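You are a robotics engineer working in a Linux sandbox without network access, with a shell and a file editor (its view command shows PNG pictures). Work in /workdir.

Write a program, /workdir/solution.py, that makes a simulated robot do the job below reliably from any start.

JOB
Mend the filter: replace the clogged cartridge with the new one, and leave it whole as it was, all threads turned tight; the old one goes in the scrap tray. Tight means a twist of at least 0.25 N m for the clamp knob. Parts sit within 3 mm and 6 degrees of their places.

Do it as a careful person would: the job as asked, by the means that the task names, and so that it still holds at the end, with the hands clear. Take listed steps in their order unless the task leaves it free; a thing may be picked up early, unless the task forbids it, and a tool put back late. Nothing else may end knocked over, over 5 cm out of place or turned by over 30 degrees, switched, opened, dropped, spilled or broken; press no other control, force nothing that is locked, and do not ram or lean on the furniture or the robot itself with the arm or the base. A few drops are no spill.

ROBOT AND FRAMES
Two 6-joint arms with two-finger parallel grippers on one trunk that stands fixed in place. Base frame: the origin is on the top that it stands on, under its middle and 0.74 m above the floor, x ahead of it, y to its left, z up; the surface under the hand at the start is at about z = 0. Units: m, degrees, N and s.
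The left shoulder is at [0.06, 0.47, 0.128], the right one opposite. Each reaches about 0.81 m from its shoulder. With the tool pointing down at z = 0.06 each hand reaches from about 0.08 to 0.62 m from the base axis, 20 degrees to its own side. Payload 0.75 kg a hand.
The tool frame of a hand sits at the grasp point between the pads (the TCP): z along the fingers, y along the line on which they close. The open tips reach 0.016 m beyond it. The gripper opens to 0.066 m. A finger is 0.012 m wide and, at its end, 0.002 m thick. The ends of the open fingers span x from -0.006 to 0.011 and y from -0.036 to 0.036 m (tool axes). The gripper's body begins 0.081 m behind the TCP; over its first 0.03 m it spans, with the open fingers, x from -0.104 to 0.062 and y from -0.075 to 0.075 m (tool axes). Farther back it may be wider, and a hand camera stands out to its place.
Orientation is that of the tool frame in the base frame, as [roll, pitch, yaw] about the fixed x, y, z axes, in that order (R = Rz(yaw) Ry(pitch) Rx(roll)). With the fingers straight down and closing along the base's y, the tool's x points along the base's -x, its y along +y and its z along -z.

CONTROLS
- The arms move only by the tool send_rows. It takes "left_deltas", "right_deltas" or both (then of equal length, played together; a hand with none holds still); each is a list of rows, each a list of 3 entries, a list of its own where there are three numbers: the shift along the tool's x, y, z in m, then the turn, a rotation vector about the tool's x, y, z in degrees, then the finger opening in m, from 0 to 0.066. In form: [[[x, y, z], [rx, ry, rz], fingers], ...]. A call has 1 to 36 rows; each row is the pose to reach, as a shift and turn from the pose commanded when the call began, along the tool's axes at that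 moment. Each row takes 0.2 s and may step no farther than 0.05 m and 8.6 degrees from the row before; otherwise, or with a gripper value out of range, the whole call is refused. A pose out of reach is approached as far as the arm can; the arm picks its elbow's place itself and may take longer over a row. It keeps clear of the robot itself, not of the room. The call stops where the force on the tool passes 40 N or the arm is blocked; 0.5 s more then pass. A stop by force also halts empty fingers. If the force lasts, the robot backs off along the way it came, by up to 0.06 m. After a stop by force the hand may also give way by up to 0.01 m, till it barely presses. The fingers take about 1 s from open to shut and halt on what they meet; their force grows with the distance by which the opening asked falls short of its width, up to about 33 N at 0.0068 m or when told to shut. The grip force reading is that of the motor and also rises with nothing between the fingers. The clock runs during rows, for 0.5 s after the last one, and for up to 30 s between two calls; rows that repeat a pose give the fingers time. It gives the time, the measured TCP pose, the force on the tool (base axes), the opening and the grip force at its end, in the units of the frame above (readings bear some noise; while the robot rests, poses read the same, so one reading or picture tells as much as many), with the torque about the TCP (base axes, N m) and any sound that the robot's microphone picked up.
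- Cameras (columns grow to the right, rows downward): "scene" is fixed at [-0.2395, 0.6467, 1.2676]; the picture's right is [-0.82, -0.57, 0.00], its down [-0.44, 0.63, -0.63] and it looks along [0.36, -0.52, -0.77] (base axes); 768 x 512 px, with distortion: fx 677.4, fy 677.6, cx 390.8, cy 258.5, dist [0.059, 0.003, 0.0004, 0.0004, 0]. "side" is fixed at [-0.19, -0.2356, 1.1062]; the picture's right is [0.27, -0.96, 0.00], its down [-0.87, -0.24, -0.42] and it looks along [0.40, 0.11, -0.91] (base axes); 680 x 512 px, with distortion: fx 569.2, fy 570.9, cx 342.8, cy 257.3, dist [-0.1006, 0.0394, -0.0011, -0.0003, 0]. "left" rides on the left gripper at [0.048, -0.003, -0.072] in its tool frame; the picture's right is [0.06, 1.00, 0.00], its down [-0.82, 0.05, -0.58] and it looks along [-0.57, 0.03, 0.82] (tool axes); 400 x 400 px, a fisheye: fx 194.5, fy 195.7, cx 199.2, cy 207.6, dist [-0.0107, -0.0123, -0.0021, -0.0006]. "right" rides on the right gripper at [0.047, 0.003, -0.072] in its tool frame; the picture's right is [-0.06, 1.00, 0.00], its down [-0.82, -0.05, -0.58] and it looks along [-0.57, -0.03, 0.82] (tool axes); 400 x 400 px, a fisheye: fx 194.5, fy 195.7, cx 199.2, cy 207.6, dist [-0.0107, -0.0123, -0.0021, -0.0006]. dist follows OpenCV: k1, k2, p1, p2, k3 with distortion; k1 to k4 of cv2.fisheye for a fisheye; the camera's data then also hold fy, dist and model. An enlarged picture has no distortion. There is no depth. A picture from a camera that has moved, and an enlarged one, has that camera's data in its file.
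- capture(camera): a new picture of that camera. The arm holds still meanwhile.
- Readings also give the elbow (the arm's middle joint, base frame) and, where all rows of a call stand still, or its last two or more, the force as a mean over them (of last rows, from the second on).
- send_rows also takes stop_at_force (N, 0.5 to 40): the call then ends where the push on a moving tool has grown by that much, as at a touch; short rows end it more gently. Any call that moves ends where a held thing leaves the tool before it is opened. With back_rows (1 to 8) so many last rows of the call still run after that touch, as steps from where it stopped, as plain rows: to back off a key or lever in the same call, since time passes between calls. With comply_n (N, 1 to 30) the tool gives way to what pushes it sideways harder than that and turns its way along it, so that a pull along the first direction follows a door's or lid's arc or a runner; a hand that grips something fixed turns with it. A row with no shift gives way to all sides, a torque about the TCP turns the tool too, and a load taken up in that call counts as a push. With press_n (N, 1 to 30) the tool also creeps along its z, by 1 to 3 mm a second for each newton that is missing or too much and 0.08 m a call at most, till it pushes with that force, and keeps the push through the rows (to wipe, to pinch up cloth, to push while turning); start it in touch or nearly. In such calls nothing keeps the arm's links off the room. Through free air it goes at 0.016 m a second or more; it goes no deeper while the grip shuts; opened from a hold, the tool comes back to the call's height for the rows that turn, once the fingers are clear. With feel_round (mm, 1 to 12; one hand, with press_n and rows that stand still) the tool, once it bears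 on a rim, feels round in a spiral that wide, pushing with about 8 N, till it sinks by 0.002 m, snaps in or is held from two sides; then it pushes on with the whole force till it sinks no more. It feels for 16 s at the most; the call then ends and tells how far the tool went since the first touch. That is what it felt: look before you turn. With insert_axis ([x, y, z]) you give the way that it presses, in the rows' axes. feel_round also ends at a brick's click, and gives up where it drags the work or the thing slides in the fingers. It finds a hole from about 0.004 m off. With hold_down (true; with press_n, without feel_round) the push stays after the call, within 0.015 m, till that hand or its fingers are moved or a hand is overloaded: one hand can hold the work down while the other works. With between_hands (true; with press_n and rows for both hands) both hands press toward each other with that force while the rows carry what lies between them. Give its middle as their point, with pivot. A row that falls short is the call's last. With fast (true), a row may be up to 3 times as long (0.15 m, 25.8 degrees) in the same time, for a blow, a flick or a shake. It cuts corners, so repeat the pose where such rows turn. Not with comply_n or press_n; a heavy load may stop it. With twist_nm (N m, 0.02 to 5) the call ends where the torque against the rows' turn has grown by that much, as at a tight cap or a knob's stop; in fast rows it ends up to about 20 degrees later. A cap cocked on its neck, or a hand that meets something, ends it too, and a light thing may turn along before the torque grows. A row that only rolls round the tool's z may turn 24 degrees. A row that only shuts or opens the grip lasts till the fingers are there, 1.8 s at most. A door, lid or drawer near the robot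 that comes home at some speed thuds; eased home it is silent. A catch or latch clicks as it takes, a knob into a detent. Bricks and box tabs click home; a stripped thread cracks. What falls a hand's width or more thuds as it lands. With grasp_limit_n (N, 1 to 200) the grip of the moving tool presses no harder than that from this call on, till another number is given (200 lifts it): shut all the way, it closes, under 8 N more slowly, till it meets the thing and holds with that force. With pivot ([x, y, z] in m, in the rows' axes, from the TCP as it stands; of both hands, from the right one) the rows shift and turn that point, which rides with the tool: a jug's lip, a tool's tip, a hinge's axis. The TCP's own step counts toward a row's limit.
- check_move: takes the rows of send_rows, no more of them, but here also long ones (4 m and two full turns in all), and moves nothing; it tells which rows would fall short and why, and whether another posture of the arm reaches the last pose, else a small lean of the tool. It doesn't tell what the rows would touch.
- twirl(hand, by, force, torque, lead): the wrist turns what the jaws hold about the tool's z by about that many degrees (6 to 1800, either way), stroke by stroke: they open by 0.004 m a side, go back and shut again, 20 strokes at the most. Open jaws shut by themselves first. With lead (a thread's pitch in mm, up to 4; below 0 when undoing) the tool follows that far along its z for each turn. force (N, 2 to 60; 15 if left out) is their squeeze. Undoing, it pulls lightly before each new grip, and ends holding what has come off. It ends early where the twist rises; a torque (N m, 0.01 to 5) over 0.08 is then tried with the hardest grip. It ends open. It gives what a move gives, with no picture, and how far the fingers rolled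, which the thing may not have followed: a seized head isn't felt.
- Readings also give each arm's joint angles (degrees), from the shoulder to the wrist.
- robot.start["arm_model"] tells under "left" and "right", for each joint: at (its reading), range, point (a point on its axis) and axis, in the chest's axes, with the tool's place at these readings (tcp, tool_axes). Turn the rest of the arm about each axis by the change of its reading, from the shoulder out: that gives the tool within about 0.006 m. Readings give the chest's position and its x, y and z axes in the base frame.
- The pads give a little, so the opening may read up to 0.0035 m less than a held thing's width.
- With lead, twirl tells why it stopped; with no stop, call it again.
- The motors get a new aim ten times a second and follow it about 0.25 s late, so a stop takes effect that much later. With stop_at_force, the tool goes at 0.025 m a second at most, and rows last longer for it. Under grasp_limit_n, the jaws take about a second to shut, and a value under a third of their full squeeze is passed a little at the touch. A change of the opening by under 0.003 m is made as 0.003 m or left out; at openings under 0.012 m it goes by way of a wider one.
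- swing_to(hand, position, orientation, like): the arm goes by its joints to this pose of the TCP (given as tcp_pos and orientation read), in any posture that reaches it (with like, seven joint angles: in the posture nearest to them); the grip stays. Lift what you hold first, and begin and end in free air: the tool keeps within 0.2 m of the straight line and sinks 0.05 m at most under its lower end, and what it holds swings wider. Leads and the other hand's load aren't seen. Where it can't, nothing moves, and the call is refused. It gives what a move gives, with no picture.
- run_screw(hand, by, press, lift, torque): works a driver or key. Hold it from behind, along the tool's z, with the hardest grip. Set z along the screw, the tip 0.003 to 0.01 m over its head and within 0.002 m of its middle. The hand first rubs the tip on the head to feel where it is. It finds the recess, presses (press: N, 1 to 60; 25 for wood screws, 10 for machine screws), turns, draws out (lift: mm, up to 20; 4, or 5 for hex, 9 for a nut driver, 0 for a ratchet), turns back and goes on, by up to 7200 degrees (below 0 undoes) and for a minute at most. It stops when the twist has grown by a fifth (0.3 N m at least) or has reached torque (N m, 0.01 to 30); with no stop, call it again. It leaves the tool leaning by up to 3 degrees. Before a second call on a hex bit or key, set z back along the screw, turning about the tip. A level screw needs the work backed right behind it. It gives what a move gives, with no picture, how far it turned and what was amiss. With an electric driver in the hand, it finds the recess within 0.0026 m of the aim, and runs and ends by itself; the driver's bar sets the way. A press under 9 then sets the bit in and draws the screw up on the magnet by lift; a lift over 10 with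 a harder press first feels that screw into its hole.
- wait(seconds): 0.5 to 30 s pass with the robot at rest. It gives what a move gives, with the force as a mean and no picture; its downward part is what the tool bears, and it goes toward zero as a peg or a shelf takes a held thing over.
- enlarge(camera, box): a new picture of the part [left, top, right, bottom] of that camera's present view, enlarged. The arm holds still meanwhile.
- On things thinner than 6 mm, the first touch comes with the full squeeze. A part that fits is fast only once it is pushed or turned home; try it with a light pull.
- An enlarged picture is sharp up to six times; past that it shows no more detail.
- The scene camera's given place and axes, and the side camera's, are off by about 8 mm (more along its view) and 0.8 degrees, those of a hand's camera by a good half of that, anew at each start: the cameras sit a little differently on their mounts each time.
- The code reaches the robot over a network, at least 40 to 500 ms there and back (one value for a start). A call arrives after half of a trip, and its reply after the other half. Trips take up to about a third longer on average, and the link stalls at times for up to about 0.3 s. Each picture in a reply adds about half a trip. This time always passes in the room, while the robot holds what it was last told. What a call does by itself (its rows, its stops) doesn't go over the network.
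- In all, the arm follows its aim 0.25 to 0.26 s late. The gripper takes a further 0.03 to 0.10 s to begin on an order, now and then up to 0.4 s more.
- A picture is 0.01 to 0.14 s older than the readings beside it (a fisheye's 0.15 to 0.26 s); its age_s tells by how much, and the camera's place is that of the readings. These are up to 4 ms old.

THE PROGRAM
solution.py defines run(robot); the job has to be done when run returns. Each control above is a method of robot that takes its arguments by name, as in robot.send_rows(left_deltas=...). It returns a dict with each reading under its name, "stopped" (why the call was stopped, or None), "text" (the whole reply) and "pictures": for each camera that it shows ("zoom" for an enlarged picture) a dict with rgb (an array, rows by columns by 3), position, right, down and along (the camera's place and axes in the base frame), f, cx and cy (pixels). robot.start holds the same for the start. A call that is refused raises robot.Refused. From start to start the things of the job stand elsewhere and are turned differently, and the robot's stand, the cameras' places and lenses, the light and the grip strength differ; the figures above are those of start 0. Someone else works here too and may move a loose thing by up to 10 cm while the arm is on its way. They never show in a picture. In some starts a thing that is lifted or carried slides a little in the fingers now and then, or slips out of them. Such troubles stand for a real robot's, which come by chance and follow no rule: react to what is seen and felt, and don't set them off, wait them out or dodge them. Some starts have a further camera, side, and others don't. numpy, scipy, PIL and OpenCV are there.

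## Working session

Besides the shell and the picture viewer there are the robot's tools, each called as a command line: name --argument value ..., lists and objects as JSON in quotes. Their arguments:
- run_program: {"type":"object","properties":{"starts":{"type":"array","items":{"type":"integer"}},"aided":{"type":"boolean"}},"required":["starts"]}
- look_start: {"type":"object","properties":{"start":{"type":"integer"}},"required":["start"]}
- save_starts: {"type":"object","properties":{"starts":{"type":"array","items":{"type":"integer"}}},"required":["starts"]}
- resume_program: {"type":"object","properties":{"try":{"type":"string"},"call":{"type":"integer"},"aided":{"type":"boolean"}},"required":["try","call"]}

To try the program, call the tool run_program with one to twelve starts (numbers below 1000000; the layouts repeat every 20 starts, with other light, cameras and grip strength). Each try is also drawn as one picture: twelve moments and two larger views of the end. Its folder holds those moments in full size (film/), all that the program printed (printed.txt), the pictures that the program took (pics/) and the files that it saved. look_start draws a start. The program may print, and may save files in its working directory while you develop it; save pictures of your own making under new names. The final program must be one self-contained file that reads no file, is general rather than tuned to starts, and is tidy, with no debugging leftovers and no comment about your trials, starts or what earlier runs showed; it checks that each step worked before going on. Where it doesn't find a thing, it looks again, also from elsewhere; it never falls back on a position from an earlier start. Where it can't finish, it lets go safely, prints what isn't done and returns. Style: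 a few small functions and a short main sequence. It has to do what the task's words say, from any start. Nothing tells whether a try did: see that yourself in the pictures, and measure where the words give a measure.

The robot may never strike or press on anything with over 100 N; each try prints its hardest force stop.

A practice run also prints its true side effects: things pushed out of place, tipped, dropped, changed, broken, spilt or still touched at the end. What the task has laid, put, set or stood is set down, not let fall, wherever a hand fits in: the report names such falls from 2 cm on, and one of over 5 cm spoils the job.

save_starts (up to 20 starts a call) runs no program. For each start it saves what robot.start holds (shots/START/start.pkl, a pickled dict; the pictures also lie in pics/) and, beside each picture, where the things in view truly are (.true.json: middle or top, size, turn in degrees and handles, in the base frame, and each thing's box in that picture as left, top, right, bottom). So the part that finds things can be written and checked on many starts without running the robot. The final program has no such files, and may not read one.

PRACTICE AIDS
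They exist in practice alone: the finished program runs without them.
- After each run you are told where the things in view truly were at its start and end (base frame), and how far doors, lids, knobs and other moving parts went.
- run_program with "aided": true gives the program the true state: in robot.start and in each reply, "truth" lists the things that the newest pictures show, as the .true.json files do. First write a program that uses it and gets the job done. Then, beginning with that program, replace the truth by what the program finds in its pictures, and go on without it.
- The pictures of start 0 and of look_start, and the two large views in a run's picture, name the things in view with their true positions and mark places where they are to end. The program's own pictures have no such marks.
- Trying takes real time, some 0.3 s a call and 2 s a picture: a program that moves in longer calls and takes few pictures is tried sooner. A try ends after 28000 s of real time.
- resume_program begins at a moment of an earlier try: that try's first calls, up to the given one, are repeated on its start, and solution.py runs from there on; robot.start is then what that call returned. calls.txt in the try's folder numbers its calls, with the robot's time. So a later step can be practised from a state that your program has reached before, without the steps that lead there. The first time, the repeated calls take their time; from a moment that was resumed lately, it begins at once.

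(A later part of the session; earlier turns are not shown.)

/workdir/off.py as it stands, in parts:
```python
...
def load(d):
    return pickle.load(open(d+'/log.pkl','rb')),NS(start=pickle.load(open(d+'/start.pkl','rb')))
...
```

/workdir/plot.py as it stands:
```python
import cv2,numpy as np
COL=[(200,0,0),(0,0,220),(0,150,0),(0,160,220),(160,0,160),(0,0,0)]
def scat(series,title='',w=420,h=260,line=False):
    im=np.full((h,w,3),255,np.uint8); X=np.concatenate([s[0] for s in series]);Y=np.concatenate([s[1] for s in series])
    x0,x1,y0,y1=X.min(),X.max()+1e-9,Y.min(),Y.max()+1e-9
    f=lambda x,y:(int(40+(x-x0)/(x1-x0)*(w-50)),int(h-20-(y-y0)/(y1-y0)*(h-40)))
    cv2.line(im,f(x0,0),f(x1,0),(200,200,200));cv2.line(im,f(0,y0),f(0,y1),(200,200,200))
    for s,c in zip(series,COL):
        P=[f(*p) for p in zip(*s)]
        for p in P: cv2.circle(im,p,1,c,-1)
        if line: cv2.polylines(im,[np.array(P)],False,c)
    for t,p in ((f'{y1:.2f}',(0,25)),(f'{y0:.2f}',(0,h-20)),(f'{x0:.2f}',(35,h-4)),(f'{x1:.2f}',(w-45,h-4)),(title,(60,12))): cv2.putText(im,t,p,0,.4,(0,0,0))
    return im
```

```bash
cd /workdir && cat src/d_hand.py src/e_job.py src/dev.py
```

```text
ROD_TIP, CLEAR = 0.149, 0.17
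BODY = np.mgrid[-0.104:0.062:9j, -0.075:0.075:9j, -0.081:-0.111:2j].reshape(3, -1).T


def raised(arm, p, R, z):
    """The pose lifted to z, leaning outwards as far as the reach demands."""
    heading = arm.heading(p)
    for lean in np.radians([0, 8, 16, 24, 32]):
        for back in (0, 0.02, 0.05, 0.09):
            pose = (at(p, max(z, p[2])) - back * np.array([np.cos(heading), np.sin(heading), 0]) * (lean > 0.2),
                    turn(lean * np.array([np.sin(heading), -np.cos(heading), 0])) @ R)
            if arm.posture(*pose) is not None:
                return pose
    raise Failed(f"the hand cannot get over {np.round(p, 3)}")


def travel(arm, p, R):
    """Go to the pose over the top of everything."""
    now, axes = arm.pose()
    if np.hypot(*(p - now)[:2]) > 0.02 or np.linalg.norm(turn_between(axes, R)) > 0.2:
        high = CLEAR + (max(arm.held.height - arm.held.grip, 0.02) if arm.held else 0.016)
        if now[2] < high - 0.005:
            arm.move(*raised(arm, now, axes, now[2] + 0.04), speed=0.08)
            arm.move(*raised(arm, now, axes, high))
        way = np.linspace(at(now, 0), at(p, 0), 9)
        nearest = np.linalg.norm(way, axis=1).argmin()
        if 0 < nearest < 8 and np.linalg.norm(way[nearest]) < 0.15:
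            arm.move(*raised(arm, 0.18 * unit(way[nearest]), axes, high))
        arm.move(*raised(arm, p, R, high))
    arm.move(p, R)


def creep(arm, p, R):
    """Go up or down to p in short steps; tells whether the hand got there without being held back."""
    start = arm.pose()[0][2]
    way = np.sign(p[2] - start)
    for z in np.linspace(start, p[2], int(abs(p[2] - start) / 0.003) + 2)[1:]:
        arm.move(at(p, z), R, free=False)
        note('   creep', round(z, 4), (arm.pose()[0] - at(p, z)) * 1000, arm.force)
        if not -13 < arm.force[2] < 9.5 or way * (z - arm.pose()[0][2]) > 0.007:
            return False
    return True


def overlook(arm, point, size=0.13):
    """A view from high above of the surroundings of the point."""
    heading, distance = arm.heading(point), np.hypot(*(point - arm.pivots[1])[:2])
    reach = np.clip(distance + 0.04, 0.22, 0.42)
    p = at(arm.pivots[1] + reach * np.array([np.cos(heading), np.sin(heading), 0]), 0.305)
    travel(arm, p, downward(heading, max(np.arctan2(distance + 0.04 - reach, 0.37 - point[2]), 0)))
    return arm.look(ball(point, size))


def clearance(points, obstacles):
    """The least gap between the points and upright cylinders given as (x, y, top, radius)."""
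    obstacles = np.array(obstacles)
    offsets = points[:, None] - obstacles[:, :3]
    return np.maximum(np.hypot(offsets[..., 0], offsets[..., 1]) - obstacles[:, 3], offsets[..., 2]).min()


def best_pose(arm, poses, obstacles):
    """Of these poses, one that is in reach, keeps the hand clear of things and twists the wrist little."""
    hand, best, choice = np.vstack([BODY, *fingers(OPEN)]), -np.inf, None
    for p, R in poses:
        room = min(clearance(p + hand @ R.T, obstacles), (p + BODY @ R.T)[:, 2].min(), 0.02) - 0.01 * np.hypot(*R[:2, 2])
        q = arm.posture(p, R) if room > best else None
        if q is not None and room - 0.003 * np.abs(q[[3, 5]]).sum() > best and arm.posture(p + 0.04 * UP, R) is not None:
            best, choice = room - 0.003 * np.abs(q[[3, 5]]).sum(), (p, R)
    if choice is None:
        raise Failed(f"the hand cannot reach {np.round(poses[0][0], 3)}")
    note('best_pose', round(best, 4), np.degrees(arm.posture(*choice)))
    return choice


def sight(arm, part, search, lean=0.02):
    """Look for the part round where it is thought to be, and correct that; tells whether it is there."""
    lift = part.axis * (part.rider.height if part.rider else 0)
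    ends = [ball(end, part.radius + 0.7 * search) for end in (part.top + lift, part.top - part.height * part.axis)]
    view = arm.look(np.vstack(ends))
    top, score = spot_face(view, part.rider or part, part.top + lift, part.axis, search)
    top, axis, share = fit_outline(view, part.rider or part, top, part.axis, lean)
    if part.rider:
        view.hide(np.vstack([ball(top, part.rider.radius), ball(top - lift, part.rider.radius)]))
        top, axis, share = fit_outline(view, part, top - part.rider.height * axis, axis, 0.01)
    seen(part, top, axis, score, share)
    if score < 0.25 or share < 0.6:
        return False
    part.top, part.axis = top, axis
    return True


def regard(arm):
    """Measure how the part lies in the fingers."""
    if not sight(arm, arm.held, 0.008, 0.1):
        raise Failed(f"the {arm.held.name} does not sit right in the fingers")
    arm.hold(arm.held)


def carrying(arm, top, R):
    """The pose nearest to R in which the held part stands upright with its top at that place."""
    R = Rotation.align_vectors([UP], [R @ arm.held_axis])[0].as_matrix() @ R
    return top - R @ arm.held_top, R


def close_on(arm, part):
    arm.grip(0.0)
    note(arm.robot.n, 'close', part.name, arm.width)
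    if abs(arm.width + 0.001 - 2 * part.radius) > 0.004:
        raise Failed(f"the fingers missed the {part.name}")
    arm.hold(part)


def let_go(arm):
    p, R = arm.pose()
    arm.send([arm.q + SAG], free=False)
    arm.grip(min(2 * arm.held.radius + 0.02, OPEN))
    arm.move(p - 0.035 * R[:, 2], R, speed=0.05)


def calibrate(arm, knob):
    """Find the offsets of the joints and of the hand camera by looking at the fingers and at the knob."""
    heading, views, sights, guess = arm.heading(knob.top), [], [], knob.top
    for swing in (0.15, 0):
        axes = downward(heading + swing * np.sign(heading))
        arm.move(at(arm.pivots[1] - 0.26 * axes[:, 0], 0.3), axes)
        p, R = arm.pose()
        views.append(arm.look(p + np.array([[0, -0.046, -0.005], [0, 0.046, -0.005], [0.01, 0, 0.025]]) @ R.T))
    views[0].rgb = np.maximum(views[0].rgb, views[1].rgb)
    tcp = find_fingers(arm, views[0])
    for *angles, aside, back in [(0, 0, 0, 0, 100), (0, 0, 0, 0, 75), (0, 0, 45, 0, 50), (0, 0, -45, 0, 50), (15, 0, 0, 0, 60),
                                 (-15, 0, 0, 0, 60), (0, 15, 0, 0, 60), (0, -15, 0, 0, 60), (0, 0, 0, 40, 40), (0, 0, 0, 0, 30)]:
        R = downward(heading) @ turn(np.radians(angles))
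        p = knob.top - R @ [aside, 0, back] * 0.001
        if arm.posture(p, R) is not None:
            arm.move(p, R)
            if sight(arm, knob, 0.015 if sights else 0.045, 0.05):
                origin, axes = arm.camera(arm.q, arm.error)
                sights.append((arm.q, (knob.top - origin) @ axes))
                (knob.top, worst), knob.axis = fit_errors(arm, tcp, sights, guess), UP
    note('cal', len(sights), knob.top, worst, np.degrees(arm.error[:6]), arm.error[6:9] * 1e3)
    if len(sights) < 6:
        raise Failed("the clamp knob was not seen well enough")


STROKE = np.radians(135)


class Job:
    def __init__(self, robot):
        self.robot = robot
        self.parts = self.knob, self.bowl, self.ring, self.hood, self.old, self.new = filter_parts()
        self.knob.top = at(TRUTH['clamp knob']['centre'], self.knob.seat)
        self.new.top = at(TRUTH['new cartridge']['centre'], self.new.height)
        self.tray = at([t for t in robot.start['truth'] if t['name'] == 'scrap tray' and 'top' in t][0]['top'], 0.004)
        self.arm = Arm(robot, "left" if self.knob.top[1] > 0 else "right")
        calibrate(self.arm, self.knob)
        self.rod = at(self.knob.top, ROD_TIP)
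        for part in self.parts[:5]:
            part.top = at(self.rod, part.seat)
        self.hood.rider = self.ring

    def obstacles(self, but):
        loose = [(*part.top, part.radius) for part in self.parts if part not in (but, but.rider)]
        return [(0, 0, 1, 0.045), (*self.rod, 0.005), (*self.rod[:2], 0.035, 0.06), (*self.arm.pivots[1], 0.1)] + loose

    def grasp(self, part, tilts=(0, 15, 30, 45)):
        arm = self.arm
        place = lambda: part.top - part.grip * UP
        p, R = best_pose(arm, [(place(), downward(arm.heading(part.top), *np.radians([tilt, roll])))
                               for tilt in tilts for roll in (range(-150, 151, 30) if tilt == 0 else [0])], self.obstacles(part))
        arm.opening = min(2 * part.radius + 0.025, OPEN)
        back = R[:, 2] * (part.grip + (0.05 if part.rider else 0.04) + 0.03 * np.hypot(*R[:2, 2]))
        travel(arm, p - back, R)
        for search in (0.03, 0.01, 0.01):
            if not sight(arm, part, search):
                raise Failed(f"the {part.name} is not where it was")
            if np.linalg.norm(place() - p) < 0.006:
                break
            p = place()
            arm.move(p - back, R)
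        arm.move(place() - 0.7 * back, R, speed=0.05)
        arm.settle(place() - 0.7 * back, R, within=0.001)
        arm.move(place(), R, speed=0.04)
        arm.settle(place(), R, within=0.0007)
        close_on(arm, part)

    def lift_off(self, part):
        p, R = self.arm.pose()
        if not creep(self.arm, p + (CLEAR + part.height - part.top[2]) * UP, R, 0.007):
            raise Failed(f"the {part.name} sticks on the rod")

    def free_spot(self, part):
        shoulder = self.arm.pivots[1]
        spots = [at(self.rod[:2] + step, 0) for step in grid(0.36, 0.02).reshape(-1, 2)]
        spots = [s for s in spots if -0.08 < s[0] < self.rod[0] + 0.01 and 0.21 < np.hypot(*(s - shoulder)[:2]) < 0.42
                 and abs(s[1]) > abs(self.rod[1])]
        wide = [(x, y, 1, radius + (0.11 if top > 0.09 else 0.06)) for x, y, top, radius in self.obstacles(part) if radius < 0.1]
        return max(spots, key=lambda s: min(clearance(s[None], wide), 0) - 0.05 * np.hypot(*(s - self.rod)[:2]))

    def set_down(self, part, spot):
        arm = self.arm
        top = spot + part.height * UP
        R = arm.pose()[1]
        R = turn((arm.heading(spot) - arm.heading(part.top)) * UP) @ R
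        p, R = best_pose(arm, [carrying(arm, top, turn(yaw * UP) @ R) for yaw in np.radians(range(0, 360, 15))], self.obstacles(part))
        travel(arm, p + 0.04 * UP, R)
        regard(arm)
        p, R = carrying(arm, top, R)
        arm.move(p + 0.008 * UP, R, speed=0.05)
        if creep(arm, p - 0.015 * UP, R, 0.003):
            raise Failed(f"the {part.name} found no footing")
        if part.rider:
            part.rider.top = part.top + part.rider.height * UP
        let_go(arm)
        part.axis = UP

    def slide_on(self, part, roll=0.0):
        """Bring the held part down the rod as far as it goes."""
        arm = self.arm
        mouth = 0.004 if part in (self.bowl, self.hood) else part.height
        p, R = carrying(arm, at(self.rod, CLEAR + part.height), downward(arm.heading(self.rod), 0, roll))
        travel(arm, p, R)
        for k in range(9):
            regard(arm)
            aside = 0.001 * k ** 0.5 * np.array([np.cos(2.4 * k), np.sin(2.4 * k), 0])
            p, R = carrying(arm, self.rod + mouth * UP + aside, R)
            if creep(arm, p + 0.003 * UP, R, 0.007):
                arm.settle(p + 0.003 * UP, R, arm.held_top - mouth * arm.held_axis)
                creep(arm, p - 0.009 * UP, R, 0.003)
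                if part.top[2] < ROD_TIP + mouth - 0.004:
                    creep(arm, p + (part.seat - 0.015 - ROD_TIP - mouth) * UP, R)
                    note(arm.robot.n, 'slid', part.name, k, part.top - self.rod, part.top[2] - part.seat)
                    return
            arm.move(arm.pose()[0] + 0.01 * UP, R, speed=0.03)
        raise Failed(f"the {part.name} does not go onto the rod")

    def regrip(self, angle):
        arm = self.arm
        arm.grip(0.05)
        arm.roll(angle)
        arm.settle(at(self.rod, self.knob.top[2] + 0.001), downward(arm.heading(self.rod), 0, -angle), within=0.0007)
        close_on(arm, self.knob)

    def unscrew(self):
        arm, knob = self.arm, self.knob
        arm.move(knob.top + 0.003 * UP, downward(arm.heading(self.rod)), speed=0.04)
        for _ in range(16):
            self.regrip(-STROKE)
            arm.roll(STROKE)
            regard(arm)
            note(arm.robot.n, 'stroke', knob.top, arm.moment)
            if knob.top[2] > knob.seat + 0.007:
                p, R = arm.pose()
                if creep(arm, p + 0.012 * UP, R, 0.003):
                    return
        raise Failed("the clamp knob does not come off")

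    def screw_on(self):
        arm, knob, idle = self.arm, self.knob, []
        for _ in range(16):
            arm.roll(-STROKE, twist_nm=0.25)
            if arm.stopped:
                for _ in range(10):
                    arm.roll(arm.aim[5] - 0.05)
                    note('  twist', arm.moment[2], TRUTH.get('clamp knob', {}).get('yaw'))
                    if arm.moment[2] > np.median(idle or 0.2) + 0.42:
                        regard(arm)
                        return
            else:
                idle.append(arm.moment[2])
            regard(arm)
            note(arm.robot.n, 'stroke', knob.top, arm.moment, np.degrees(arm.q[5]))
            self.regrip(STROKE)
        raise Failed("the clamp knob does not tighten")


def run(robot):
    job = Job(robot)
    step('unscrew')
    job.unscrew()
    job.lift_off(job.knob)
    job.set_down(job.knob, job.free_spot(job.knob))
    for part in (job.bowl, job.hood):
        step('off ' + part.name)
        job.grasp(part)
        job.lift_off(part)
        job.set_down(part, job.free_spot(part))
    step('off old')
    job.grasp(job.old)
    job.lift_off(job.old)
    job.set_down(job.old, job.free_spot(job.old))
    for part in (job.new, job.hood, job.bowl):
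        step('on ' + part.name)
        job.grasp(part)
        job.slide_on(part)
        let_go(job.arm)
    step('on knob')
    job.grasp(job.knob)
    job.slide_on(job.knob, -STROKE)
    job.screw_on()
    let_go(job.arm)
    step('done')

# ---- development wrapper
import pickle, time, traceback
LOG=[]; CALLS=[]; TAG=['']; TRUTH={}; SPY=[]
def note(*a):
    open('trace.txt','a').write(' '.join(np.array2string(x,precision=4 if np.abs(x).max(initial=0)<.6 else 1,suppress_small=True,max_line_width=300) if isinstance(x,np.ndarray) else f'{x:.4g}' if isinstance(x,float) else str(x) for x in a)+'\n')
def tr(name):
    t=TRUTH.get({'bowl':'filter bowl'}.get(name,name),{}); return f"T{t.get('centre')} {t.get('tilt')}" if t else ''
def step(s): TAG[0]=s; note(SPY[0].n,'=====',s)
def seen(part,top,axis,score,share):
    LOG[-1].update(name=part.name,guess=(part.top,part.axis),top=top,axis=axis,fit=fit_outline.last,score=score,share=share)
    p,R=LOG[-1]['pose']
    note(SPY[0].n,f'#{len(LOG)-1} saw',part.name,top,'moved',(top-part.top)*1e3,'tilt',np.degrees(axis[:2]),'tool',(top-p)@R*1e3,f'{score:.2f} {share:.2f}',tr(part.name))
class Spy:
    def __init__(s,robot): s.robot=robot; s.start=robot.start; s.Refused=robot.Refused; s.n=0; s.see(robot.start); SPY.append(s)
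    def see(s,r):
        for t in r.get('truth',[]): TRUTH[t['name']]=t
    def __getattr__(s,name):
        def call(**kw):
            r=getattr(s.robot,name)(**kw); s.n+=1; s.see(r)
            CALLS.append(dict(n=s.n,name=name,tag=TAG[0],kw=kw,r={k:v for k,v in r.items() if k!='pictures'}))
            if r.get('stopped'): note(s.n,name,'STOPPED',r['stopped'])
            for k,v in r.items():
                if 'sound' in k or 'heard' in k: note(s.n,'SOUND',k,v)
            return r
        return call
_look=Arm.look
def look(self,points):
    v=_look(self,points)
    LOG.append(dict(tag=TAG[0],n=self.robot.n,cam=self.side,pic=dict(rgb=v.rgb.astype(np.uint8),f=v.f,cx=v.centre[0]+.5,cy=v.centre[1]+.5),origin=v.origin,axes=v.axes,q=self.q,error=self.error.copy(),pose=self.pose(),width=self.width,truth=dict(TRUTH),hidden=np.packbits(v.hidden)))
    return v
Arm.look=look
_run=run
def run(robot):
    for c in ('left','right','scene'):
        if c not in robot.start['pictures']: robot.start['pictures'][c]=robot.capture(camera=c)['pictures'][c]
    try: _run(Spy(robot))
    except Failed as e: print(SPY[0].n,TAG[0],'FAILED',e)
    except Exception: print(SPY[0].n,TAG[0],traceback.format_exc()[-700:])
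    pickle.dump(LOG,open('log.pkl','wb')); pickle.dump(CALLS,open('calls.pkl','wb'))
    pickle.dump(robot.start,open('start.pkl','wb'))
```

```bash
cd /workdir && cat off.py tl.py showlog.py moves.py mont.py; ls runs | tail -40
```

```text
import pickle,glob,sys
from mont import mont
from plot import scat
for f in sorted(glob.glob('src/[a-c]_*.py')): exec(compile(open(f).read(),f,'exec'))
np.set_printoptions(suppress=True,linewidth=200,precision=2)
class NS:
    def __init__(s,**k): s.__dict__.update(k)
def load(d):
    return pickle.load(open(d+'/log.pkl','rb')),NS(start=pickle.load(open(d+'/start.pkl','rb')))
def vw(e):
    v=View(e['pic'],e['origin'],e['axes'])
    if 'hidden' in e: v.hidden=np.unpackbits(e['hidden'])[:v.rgb[...,0].size].reshape(v.rgb.shape[:2])
    return v
def draw(v,txt='',fit=True):
    im=v.rgb[...,::-1].astype(np.uint8).copy()
    if fit:
        a,b,ok,_,_=fit_outline.last
        for p,o in zip(b,ok): cv2.circle(im,tuple(p.round().astype(int)),1,(0,255,0) if o else (0,0,255),-1)
    cv2.putText(im,txt,(2,14),0,.5,(0,0,255)); return im
import re,sys
# compact trace: tl.py RUN FROM TO (call numbers)
lo,hi=int(sys.argv[2]),int(sys.argv[3]) if len(sys.argv)>3 else 9999
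n=0; out=''
for l in open('runs/'+sys.argv[1]+'/trace.txt'):
    m=re.match(r'(\d+) ',l)
    if m: n=int(m.group(1))
    if not lo<=n<=hi: continue
    if 'creep' in l:
        if len(sys.argv)>4: continue
        v=[float(x) for x in re.findall(r'-?\d+\.?\d*(?:e-?\d+)?',l)]
        out+=f"{v[0]*1e3:.0f}({v[1]:.1f},{v[2]:.1f},{v[3]:.1f}|{v[6]:.0f}) "
    else: out+=('\n' if out[-1:]!='\n' else '')+re.sub(r'(\.\d\d\d\d)\d*',r'\1',re.sub(' +',' ',l)).replace('[ ','[')[:190].rstrip()+'\n'
print(out)
import sys,pickle,glob,cv2
from mont import mont
d=sys.argv[1] if len(sys.argv)>1 else sorted(glob.glob('runs/*'))[-1]
L=pickle.load(open(d+'/log.pkl','rb'))
ims=[]
for i,e in enumerate(L):
    if len(sys.argv)>2 and not eval(sys.argv[2]): continue
    im=e['pic']['rgb'][...,::-1].copy(); cv2.putText(im,f"{i} {e['tag']}",(2,14),0,.5,(0,0,255)); ims.append(im)
mont(ims,'v/a.png',5 if len(ims)>8 else 4)
import pickle,sys,glob,numpy as np
# in-hand drift and finger force per run
for d in sorted(glob.glob('runs/'+sys.argv[1]+'*')):
    C=pickle.load(open(d+'/calls.pkl','rb')); L=pickle.load(open(d+'/log.pkl','rb'))
    ff=max(max(c['r'].get('left_finger_force',0),c['r'].get('right_finger_force',0)) for c in C)
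    print(d,'grip',ff,[(e['n'],e['name'][:7],((e['top']-e['guess'][0])*1e3).round().tolist(),round(float(np.degrees(np.linalg.norm(e['axis']-e['guess'][1]))),1)) for e in L if 'top' in e and e['n']>26 and (np.linalg.norm(e['top']-e['guess'][0])>.0035 or np.linalg.norm(e['axis']-e['guess'][1])>.04)])
import sys,cv2,numpy as np
def mont(files,out,cols,scale=1.0,crop=None):
    ims=[]
    for f in files:
        im=cv2.imread(f) if isinstance(f,str) else f
        if crop: im=im[crop[1]:crop[3],crop[0]:crop[2]]
        if scale!=1: im=cv2.resize(im,None,fx=scale,fy=scale,interpolation=cv2.INTER_AREA if scale<1 else cv2.INTER_CUBIC)
        im=im.copy()
        if isinstance(f,str): cv2.putText(im,f[-28:],(2,12),0,0.4,(0,255,255),1)
        ims.append(im)
    h=max(i.shape[0] for i in ims); w=max(i.shape[1] for i in ims)
    rows=(len(ims)+cols-1)//cols
    M=np.zeros((rows*h,cols*w,3),np.uint8)
    for k,i in enumerate(ims): M[k//cols*h:k//cols*h+i.shape[0],k%cols*w:k%cols*w+i.shape[1]]=i
    cv2.imwrite(out,M)
if __name__=='__main__':
    mont(sys.argv[4:],sys.argv[1],int(sys.argv[2]),float(sys.argv[3]))
004_start1
004_start12
004_start3
005_start1
005_start12
005_start8
006_start12
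007_start0
007_start12
007_start19
007_start2
007_start4
008_start0
009_start12
010_start12
011_start12
012_start1
012_start8
013_start1
014_start1
015_start1
016_start0
016_start10
016_start12
016_start13
016_start14
016_start19
016_start2
016_start3
016_start4
016_start5
016_start6
016_start8
017_start5
018_start14
018_start16
018_start19
018_start4
018_start5
018_start8
```

View /workdir/start0/pics/000_scene.png

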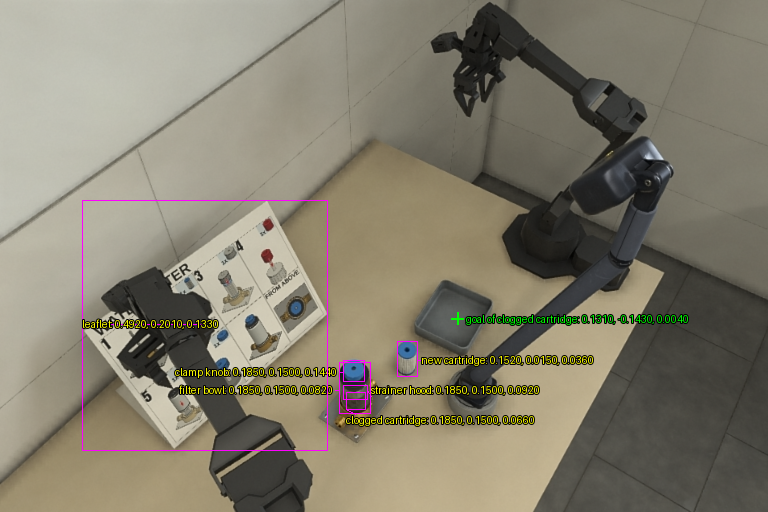

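```bash
cd /workdir && cat t2.py lay.py; python showlog.py runs/018_start5; ls shots | head -50; ls runs/016_start1 runs/016_start1/film; python -c "
import pickle
s=pickle.load(open('runs/016_start1/start.pkl','rb'))
print(s.keys())
for t in s['truth']: print(t)
"
```

```text
def run(robot):
    A=Arm(robot,'left'); B=Arm(robot,'right')
    for arm,s in ((A,1),(B,-1)):
        for pt in ((.24,.12,.154),(.22,.0,0),(.22,-.17,0),(.22,.17,0),(.05,.25,0),(.3,.3,0)):
            TAG[0]=f'{arm.side[0]} {pt}'; pt=np.array(pt)*[1,s,1]; overlook(arm,pt); LOG[-1]['pt']=pt; note(arm.side,arm.pose()[0],np.degrees(arm.q))
import json,glob,numpy as np,cv2
from mont import mont
def truth(s):
    T={}
    for f in glob.glob(f'shots/{s}/pics/*.true.json'):
        j=json.load(open(f)); j=j if isinstance(j,list) else j.get('things',j)
        for t in j:
            if 'centre' in t: T[t['name']]=t
    return T
if __name__=='__main__':
  ims=[]
  for s in range(20):
    T=truth(s); im=np.full((360,440,3),255,np.uint8); P=lambda p:(int(220-p[1]*380),int(270-p[0]*380))
    if s==0: print(T.keys())
    for n,t in T.items():
        c=np.array(t['centre'][:2]); a=np.radians(t['yaw']); R=np.array([[np.cos(a),-np.sin(a)],[np.sin(a),np.cos(a)]])
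        if n in('leaflet','scrap tray'): cv2.polylines(im,[np.array([P(c+R@(np.array(k)*t['size'][:2]/2)) for k in((1,1),(1,-1),(-1,-1),(-1,1))])],True,(0,0,0),1)
        elif n=='filter bowl': cv2.circle(im,P(c),11,(0,150,200),-1); cv2.rectangle(im,P(c+[.047,.062]),P(c-[.047,.062]),(0,150,200))
        elif n=='new cartridge': cv2.circle(im,P(c),7,(255,0,0),-1)
        elif n not in('clamp knob','spacer ring','strainer hood','clogged cartridge'): print(s,t)
    cv2.circle(im,P((0,0)),17,(90,90,90),-1)
    for y in(.47,-.47): cv2.circle(im,P((.06,y)),15,(90,90,90),-1); cv2.circle(im,P((.06,y)),int(.56*380),(200,200,200),1)
    cv2.putText(im,str(s),(2,20),0,.7,(0,0,255)); cv2.rectangle(im,(0,0),(439,359),(0,0,0)); ims.append(im)
  mont(ims,'v/a.png',4)
0
1
10
11
12
13
14
15
16
17
18
19
2
3
4
5
6
7
8
9ls: cannot access 'runs/016_start1': No such file or directory
ls: cannot access 'runs/016_start1/film': No such file or directory
Traceback (most recent call last):
  File "<string>", line 3, in <module>
    s=pickle.load(open('runs/016_start1/start.pkl','rb'))
                  ~~~~^^^^^^^^^^^^^^^^^^^^^^^^^^^^^^^^^^
FileNotFoundError: [Errno 2] No such file or directory: 'runs/016_start1/start.pkl'
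```

View /workdir/v/a.png

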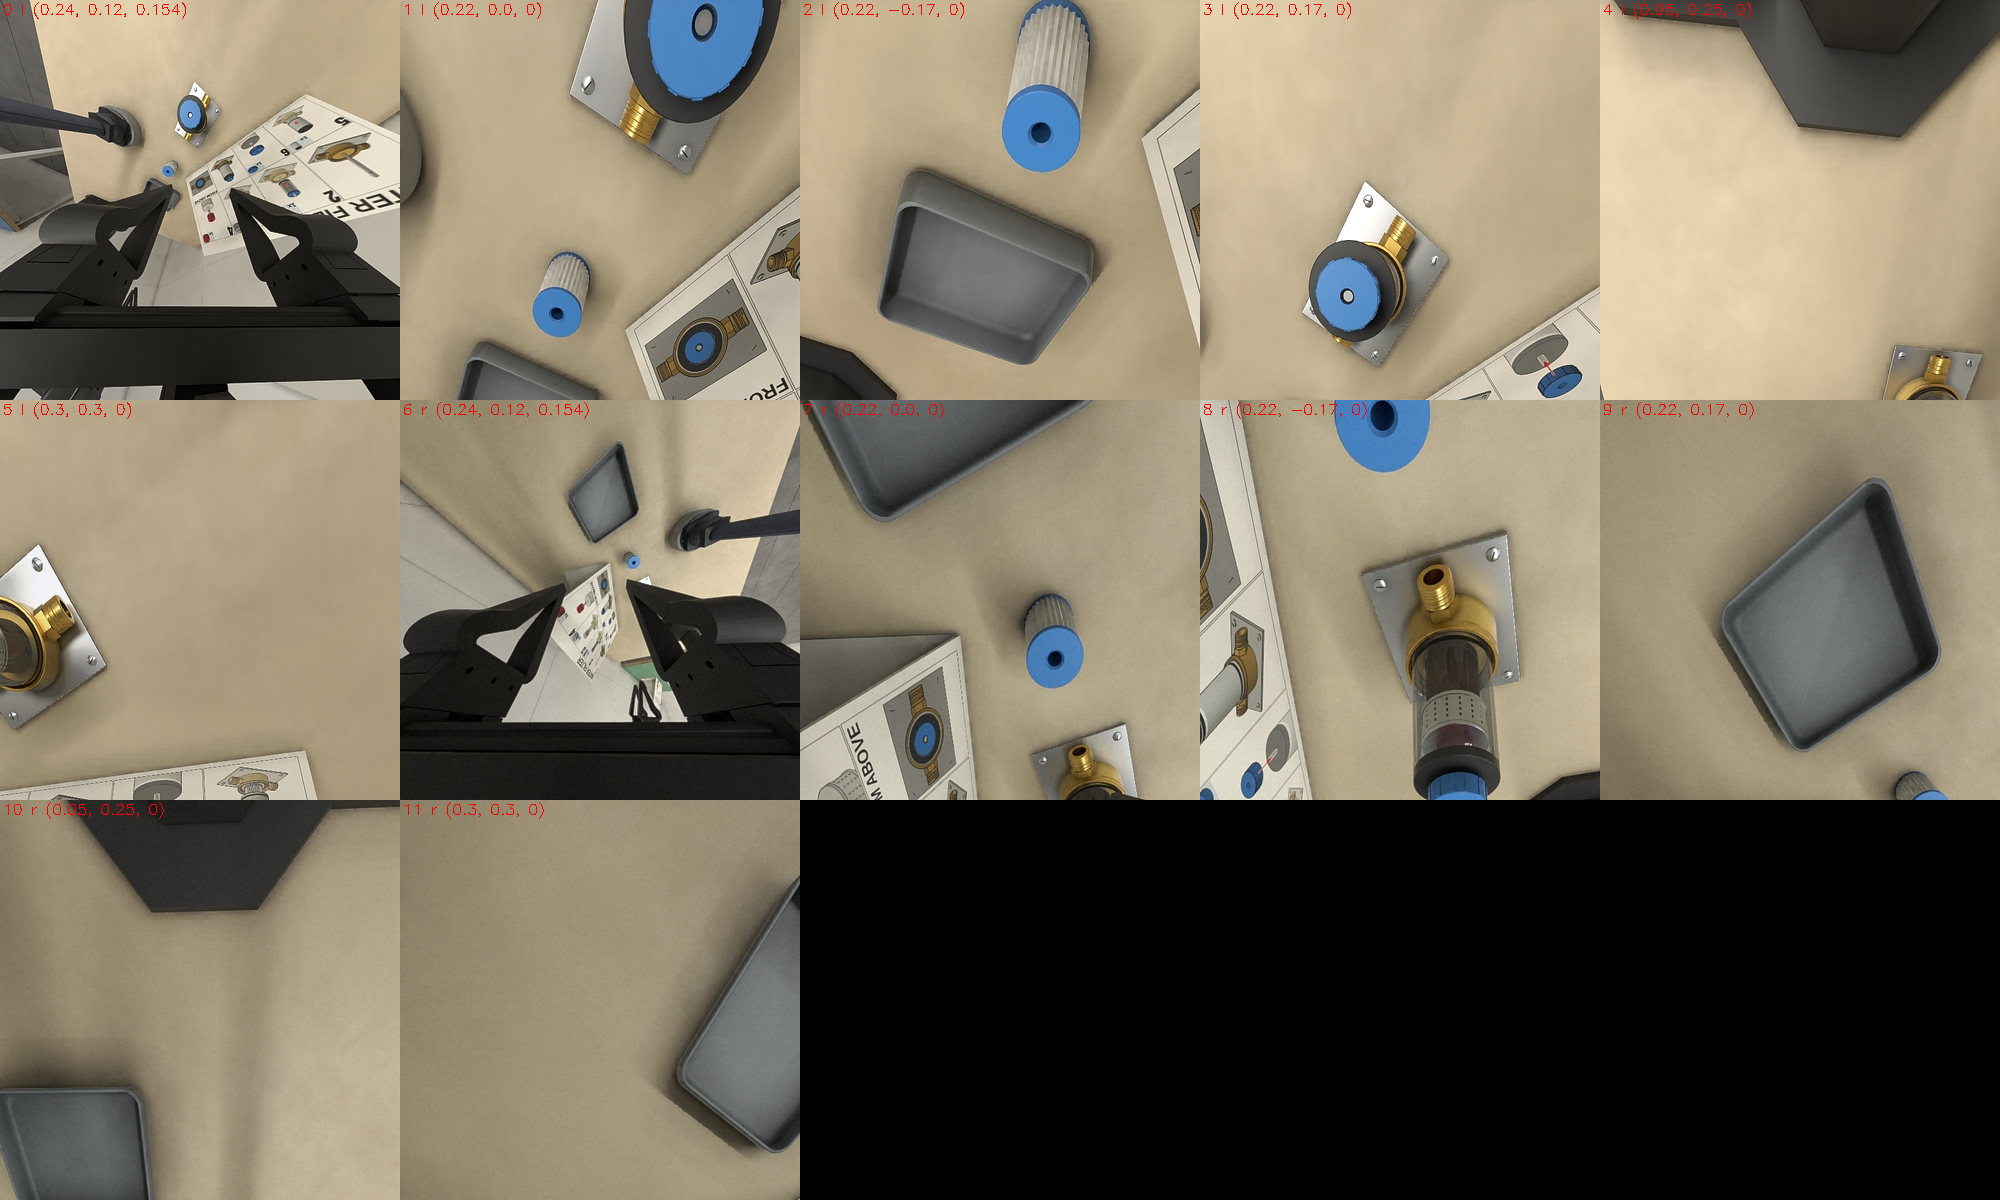

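```bash
cd /workdir && python -c "
import pickle
s=pickle.load(open('runs/016_start2/start.pkl','rb'))
print(s.keys())
for t in s['truth']: print(t)
"; cp v/a.png v/b.png; python lay.py
```

```text
dict_keys(['stopped', 'text', 'time_s', 'left_tcp_pos', 'left_orientation', 'left_ft_force', 'left_moment', 'left_gripper_width', 'left_finger_force', 'left_joint angles', 'left_elbow', 'right_tcp_pos', 'right_orientation', 'right_ft_force', 'right_moment', 'right_gripper_width', 'right_finger_force', 'right_joint angles', 'right_elbow', 'chest position', 'chest axes', 'truth', 'pictures', 'arm_model'])
{'name': 'new cartridge', 'centre': [0.141, 0.125, 0.036], 'size': [0.039, 0.039, 0.072], 'yaw': 161.0, 'tilt': 0, 'foot_top_z': [0.0, 0.072]}
{'name': 'strainer hood', 'centre': [0.285, 0.15, 0.092], 'size': [0.046, 0.046, 0.027], 'yaw': -90.0, 'tilt': 0, 'foot_top_z': [0.078, 0.105]}
{'name': 'filter bowl', 'centre': [0.285, 0.15, 0.082], 'size': [0.058, 0.058, 0.104], 'yaw': -90.0, 'tilt': 0, 'foot_top_z': [0.03, 0.134]}
{'name': 'clamp knob', 'centre': [0.285, 0.15, 0.144], 'size': [0.038, 0.038, 0.02], 'yaw': -90.0, 'tilt': 0, 'foot_top_z': [0.134, 0.154]}
{'name': 'clogged cartridge', 'centre': [0.285, 0.15, 0.066], 'size': [0.039, 0.039, 0.072], 'yaw': -90.0, 'tilt': 0, 'foot_top_z': [0.03, 0.102]}
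{'name': 'scrap tray', 'top': [0.295, -0.185, 0.004], 'size': [0.118, 0.138], 'yaw': -90.0}
{'name': 'leaflet', 'centre': [0.49, 0.196, 0.133], 'size': [0.42, 0.193, 0.265], 'yaw': -92.0, 'tilt': 0, 'foot_top_z': [0.0, 0.265]}
{'name': 'scrap tray', 'centre': [0.295, -0.185, 0.018], 'size': [0.13, 0.15, 0.035], 'yaw': -90.0, 'tilt': 0, 'foot_top_z': [0.0, 0.035]}
dict_keys(['new cartridge', 'strainer hood', 'spacer ring', 'filter bowl', 'clamp knob', 'clogged cartridge', 'leaflet'])
```

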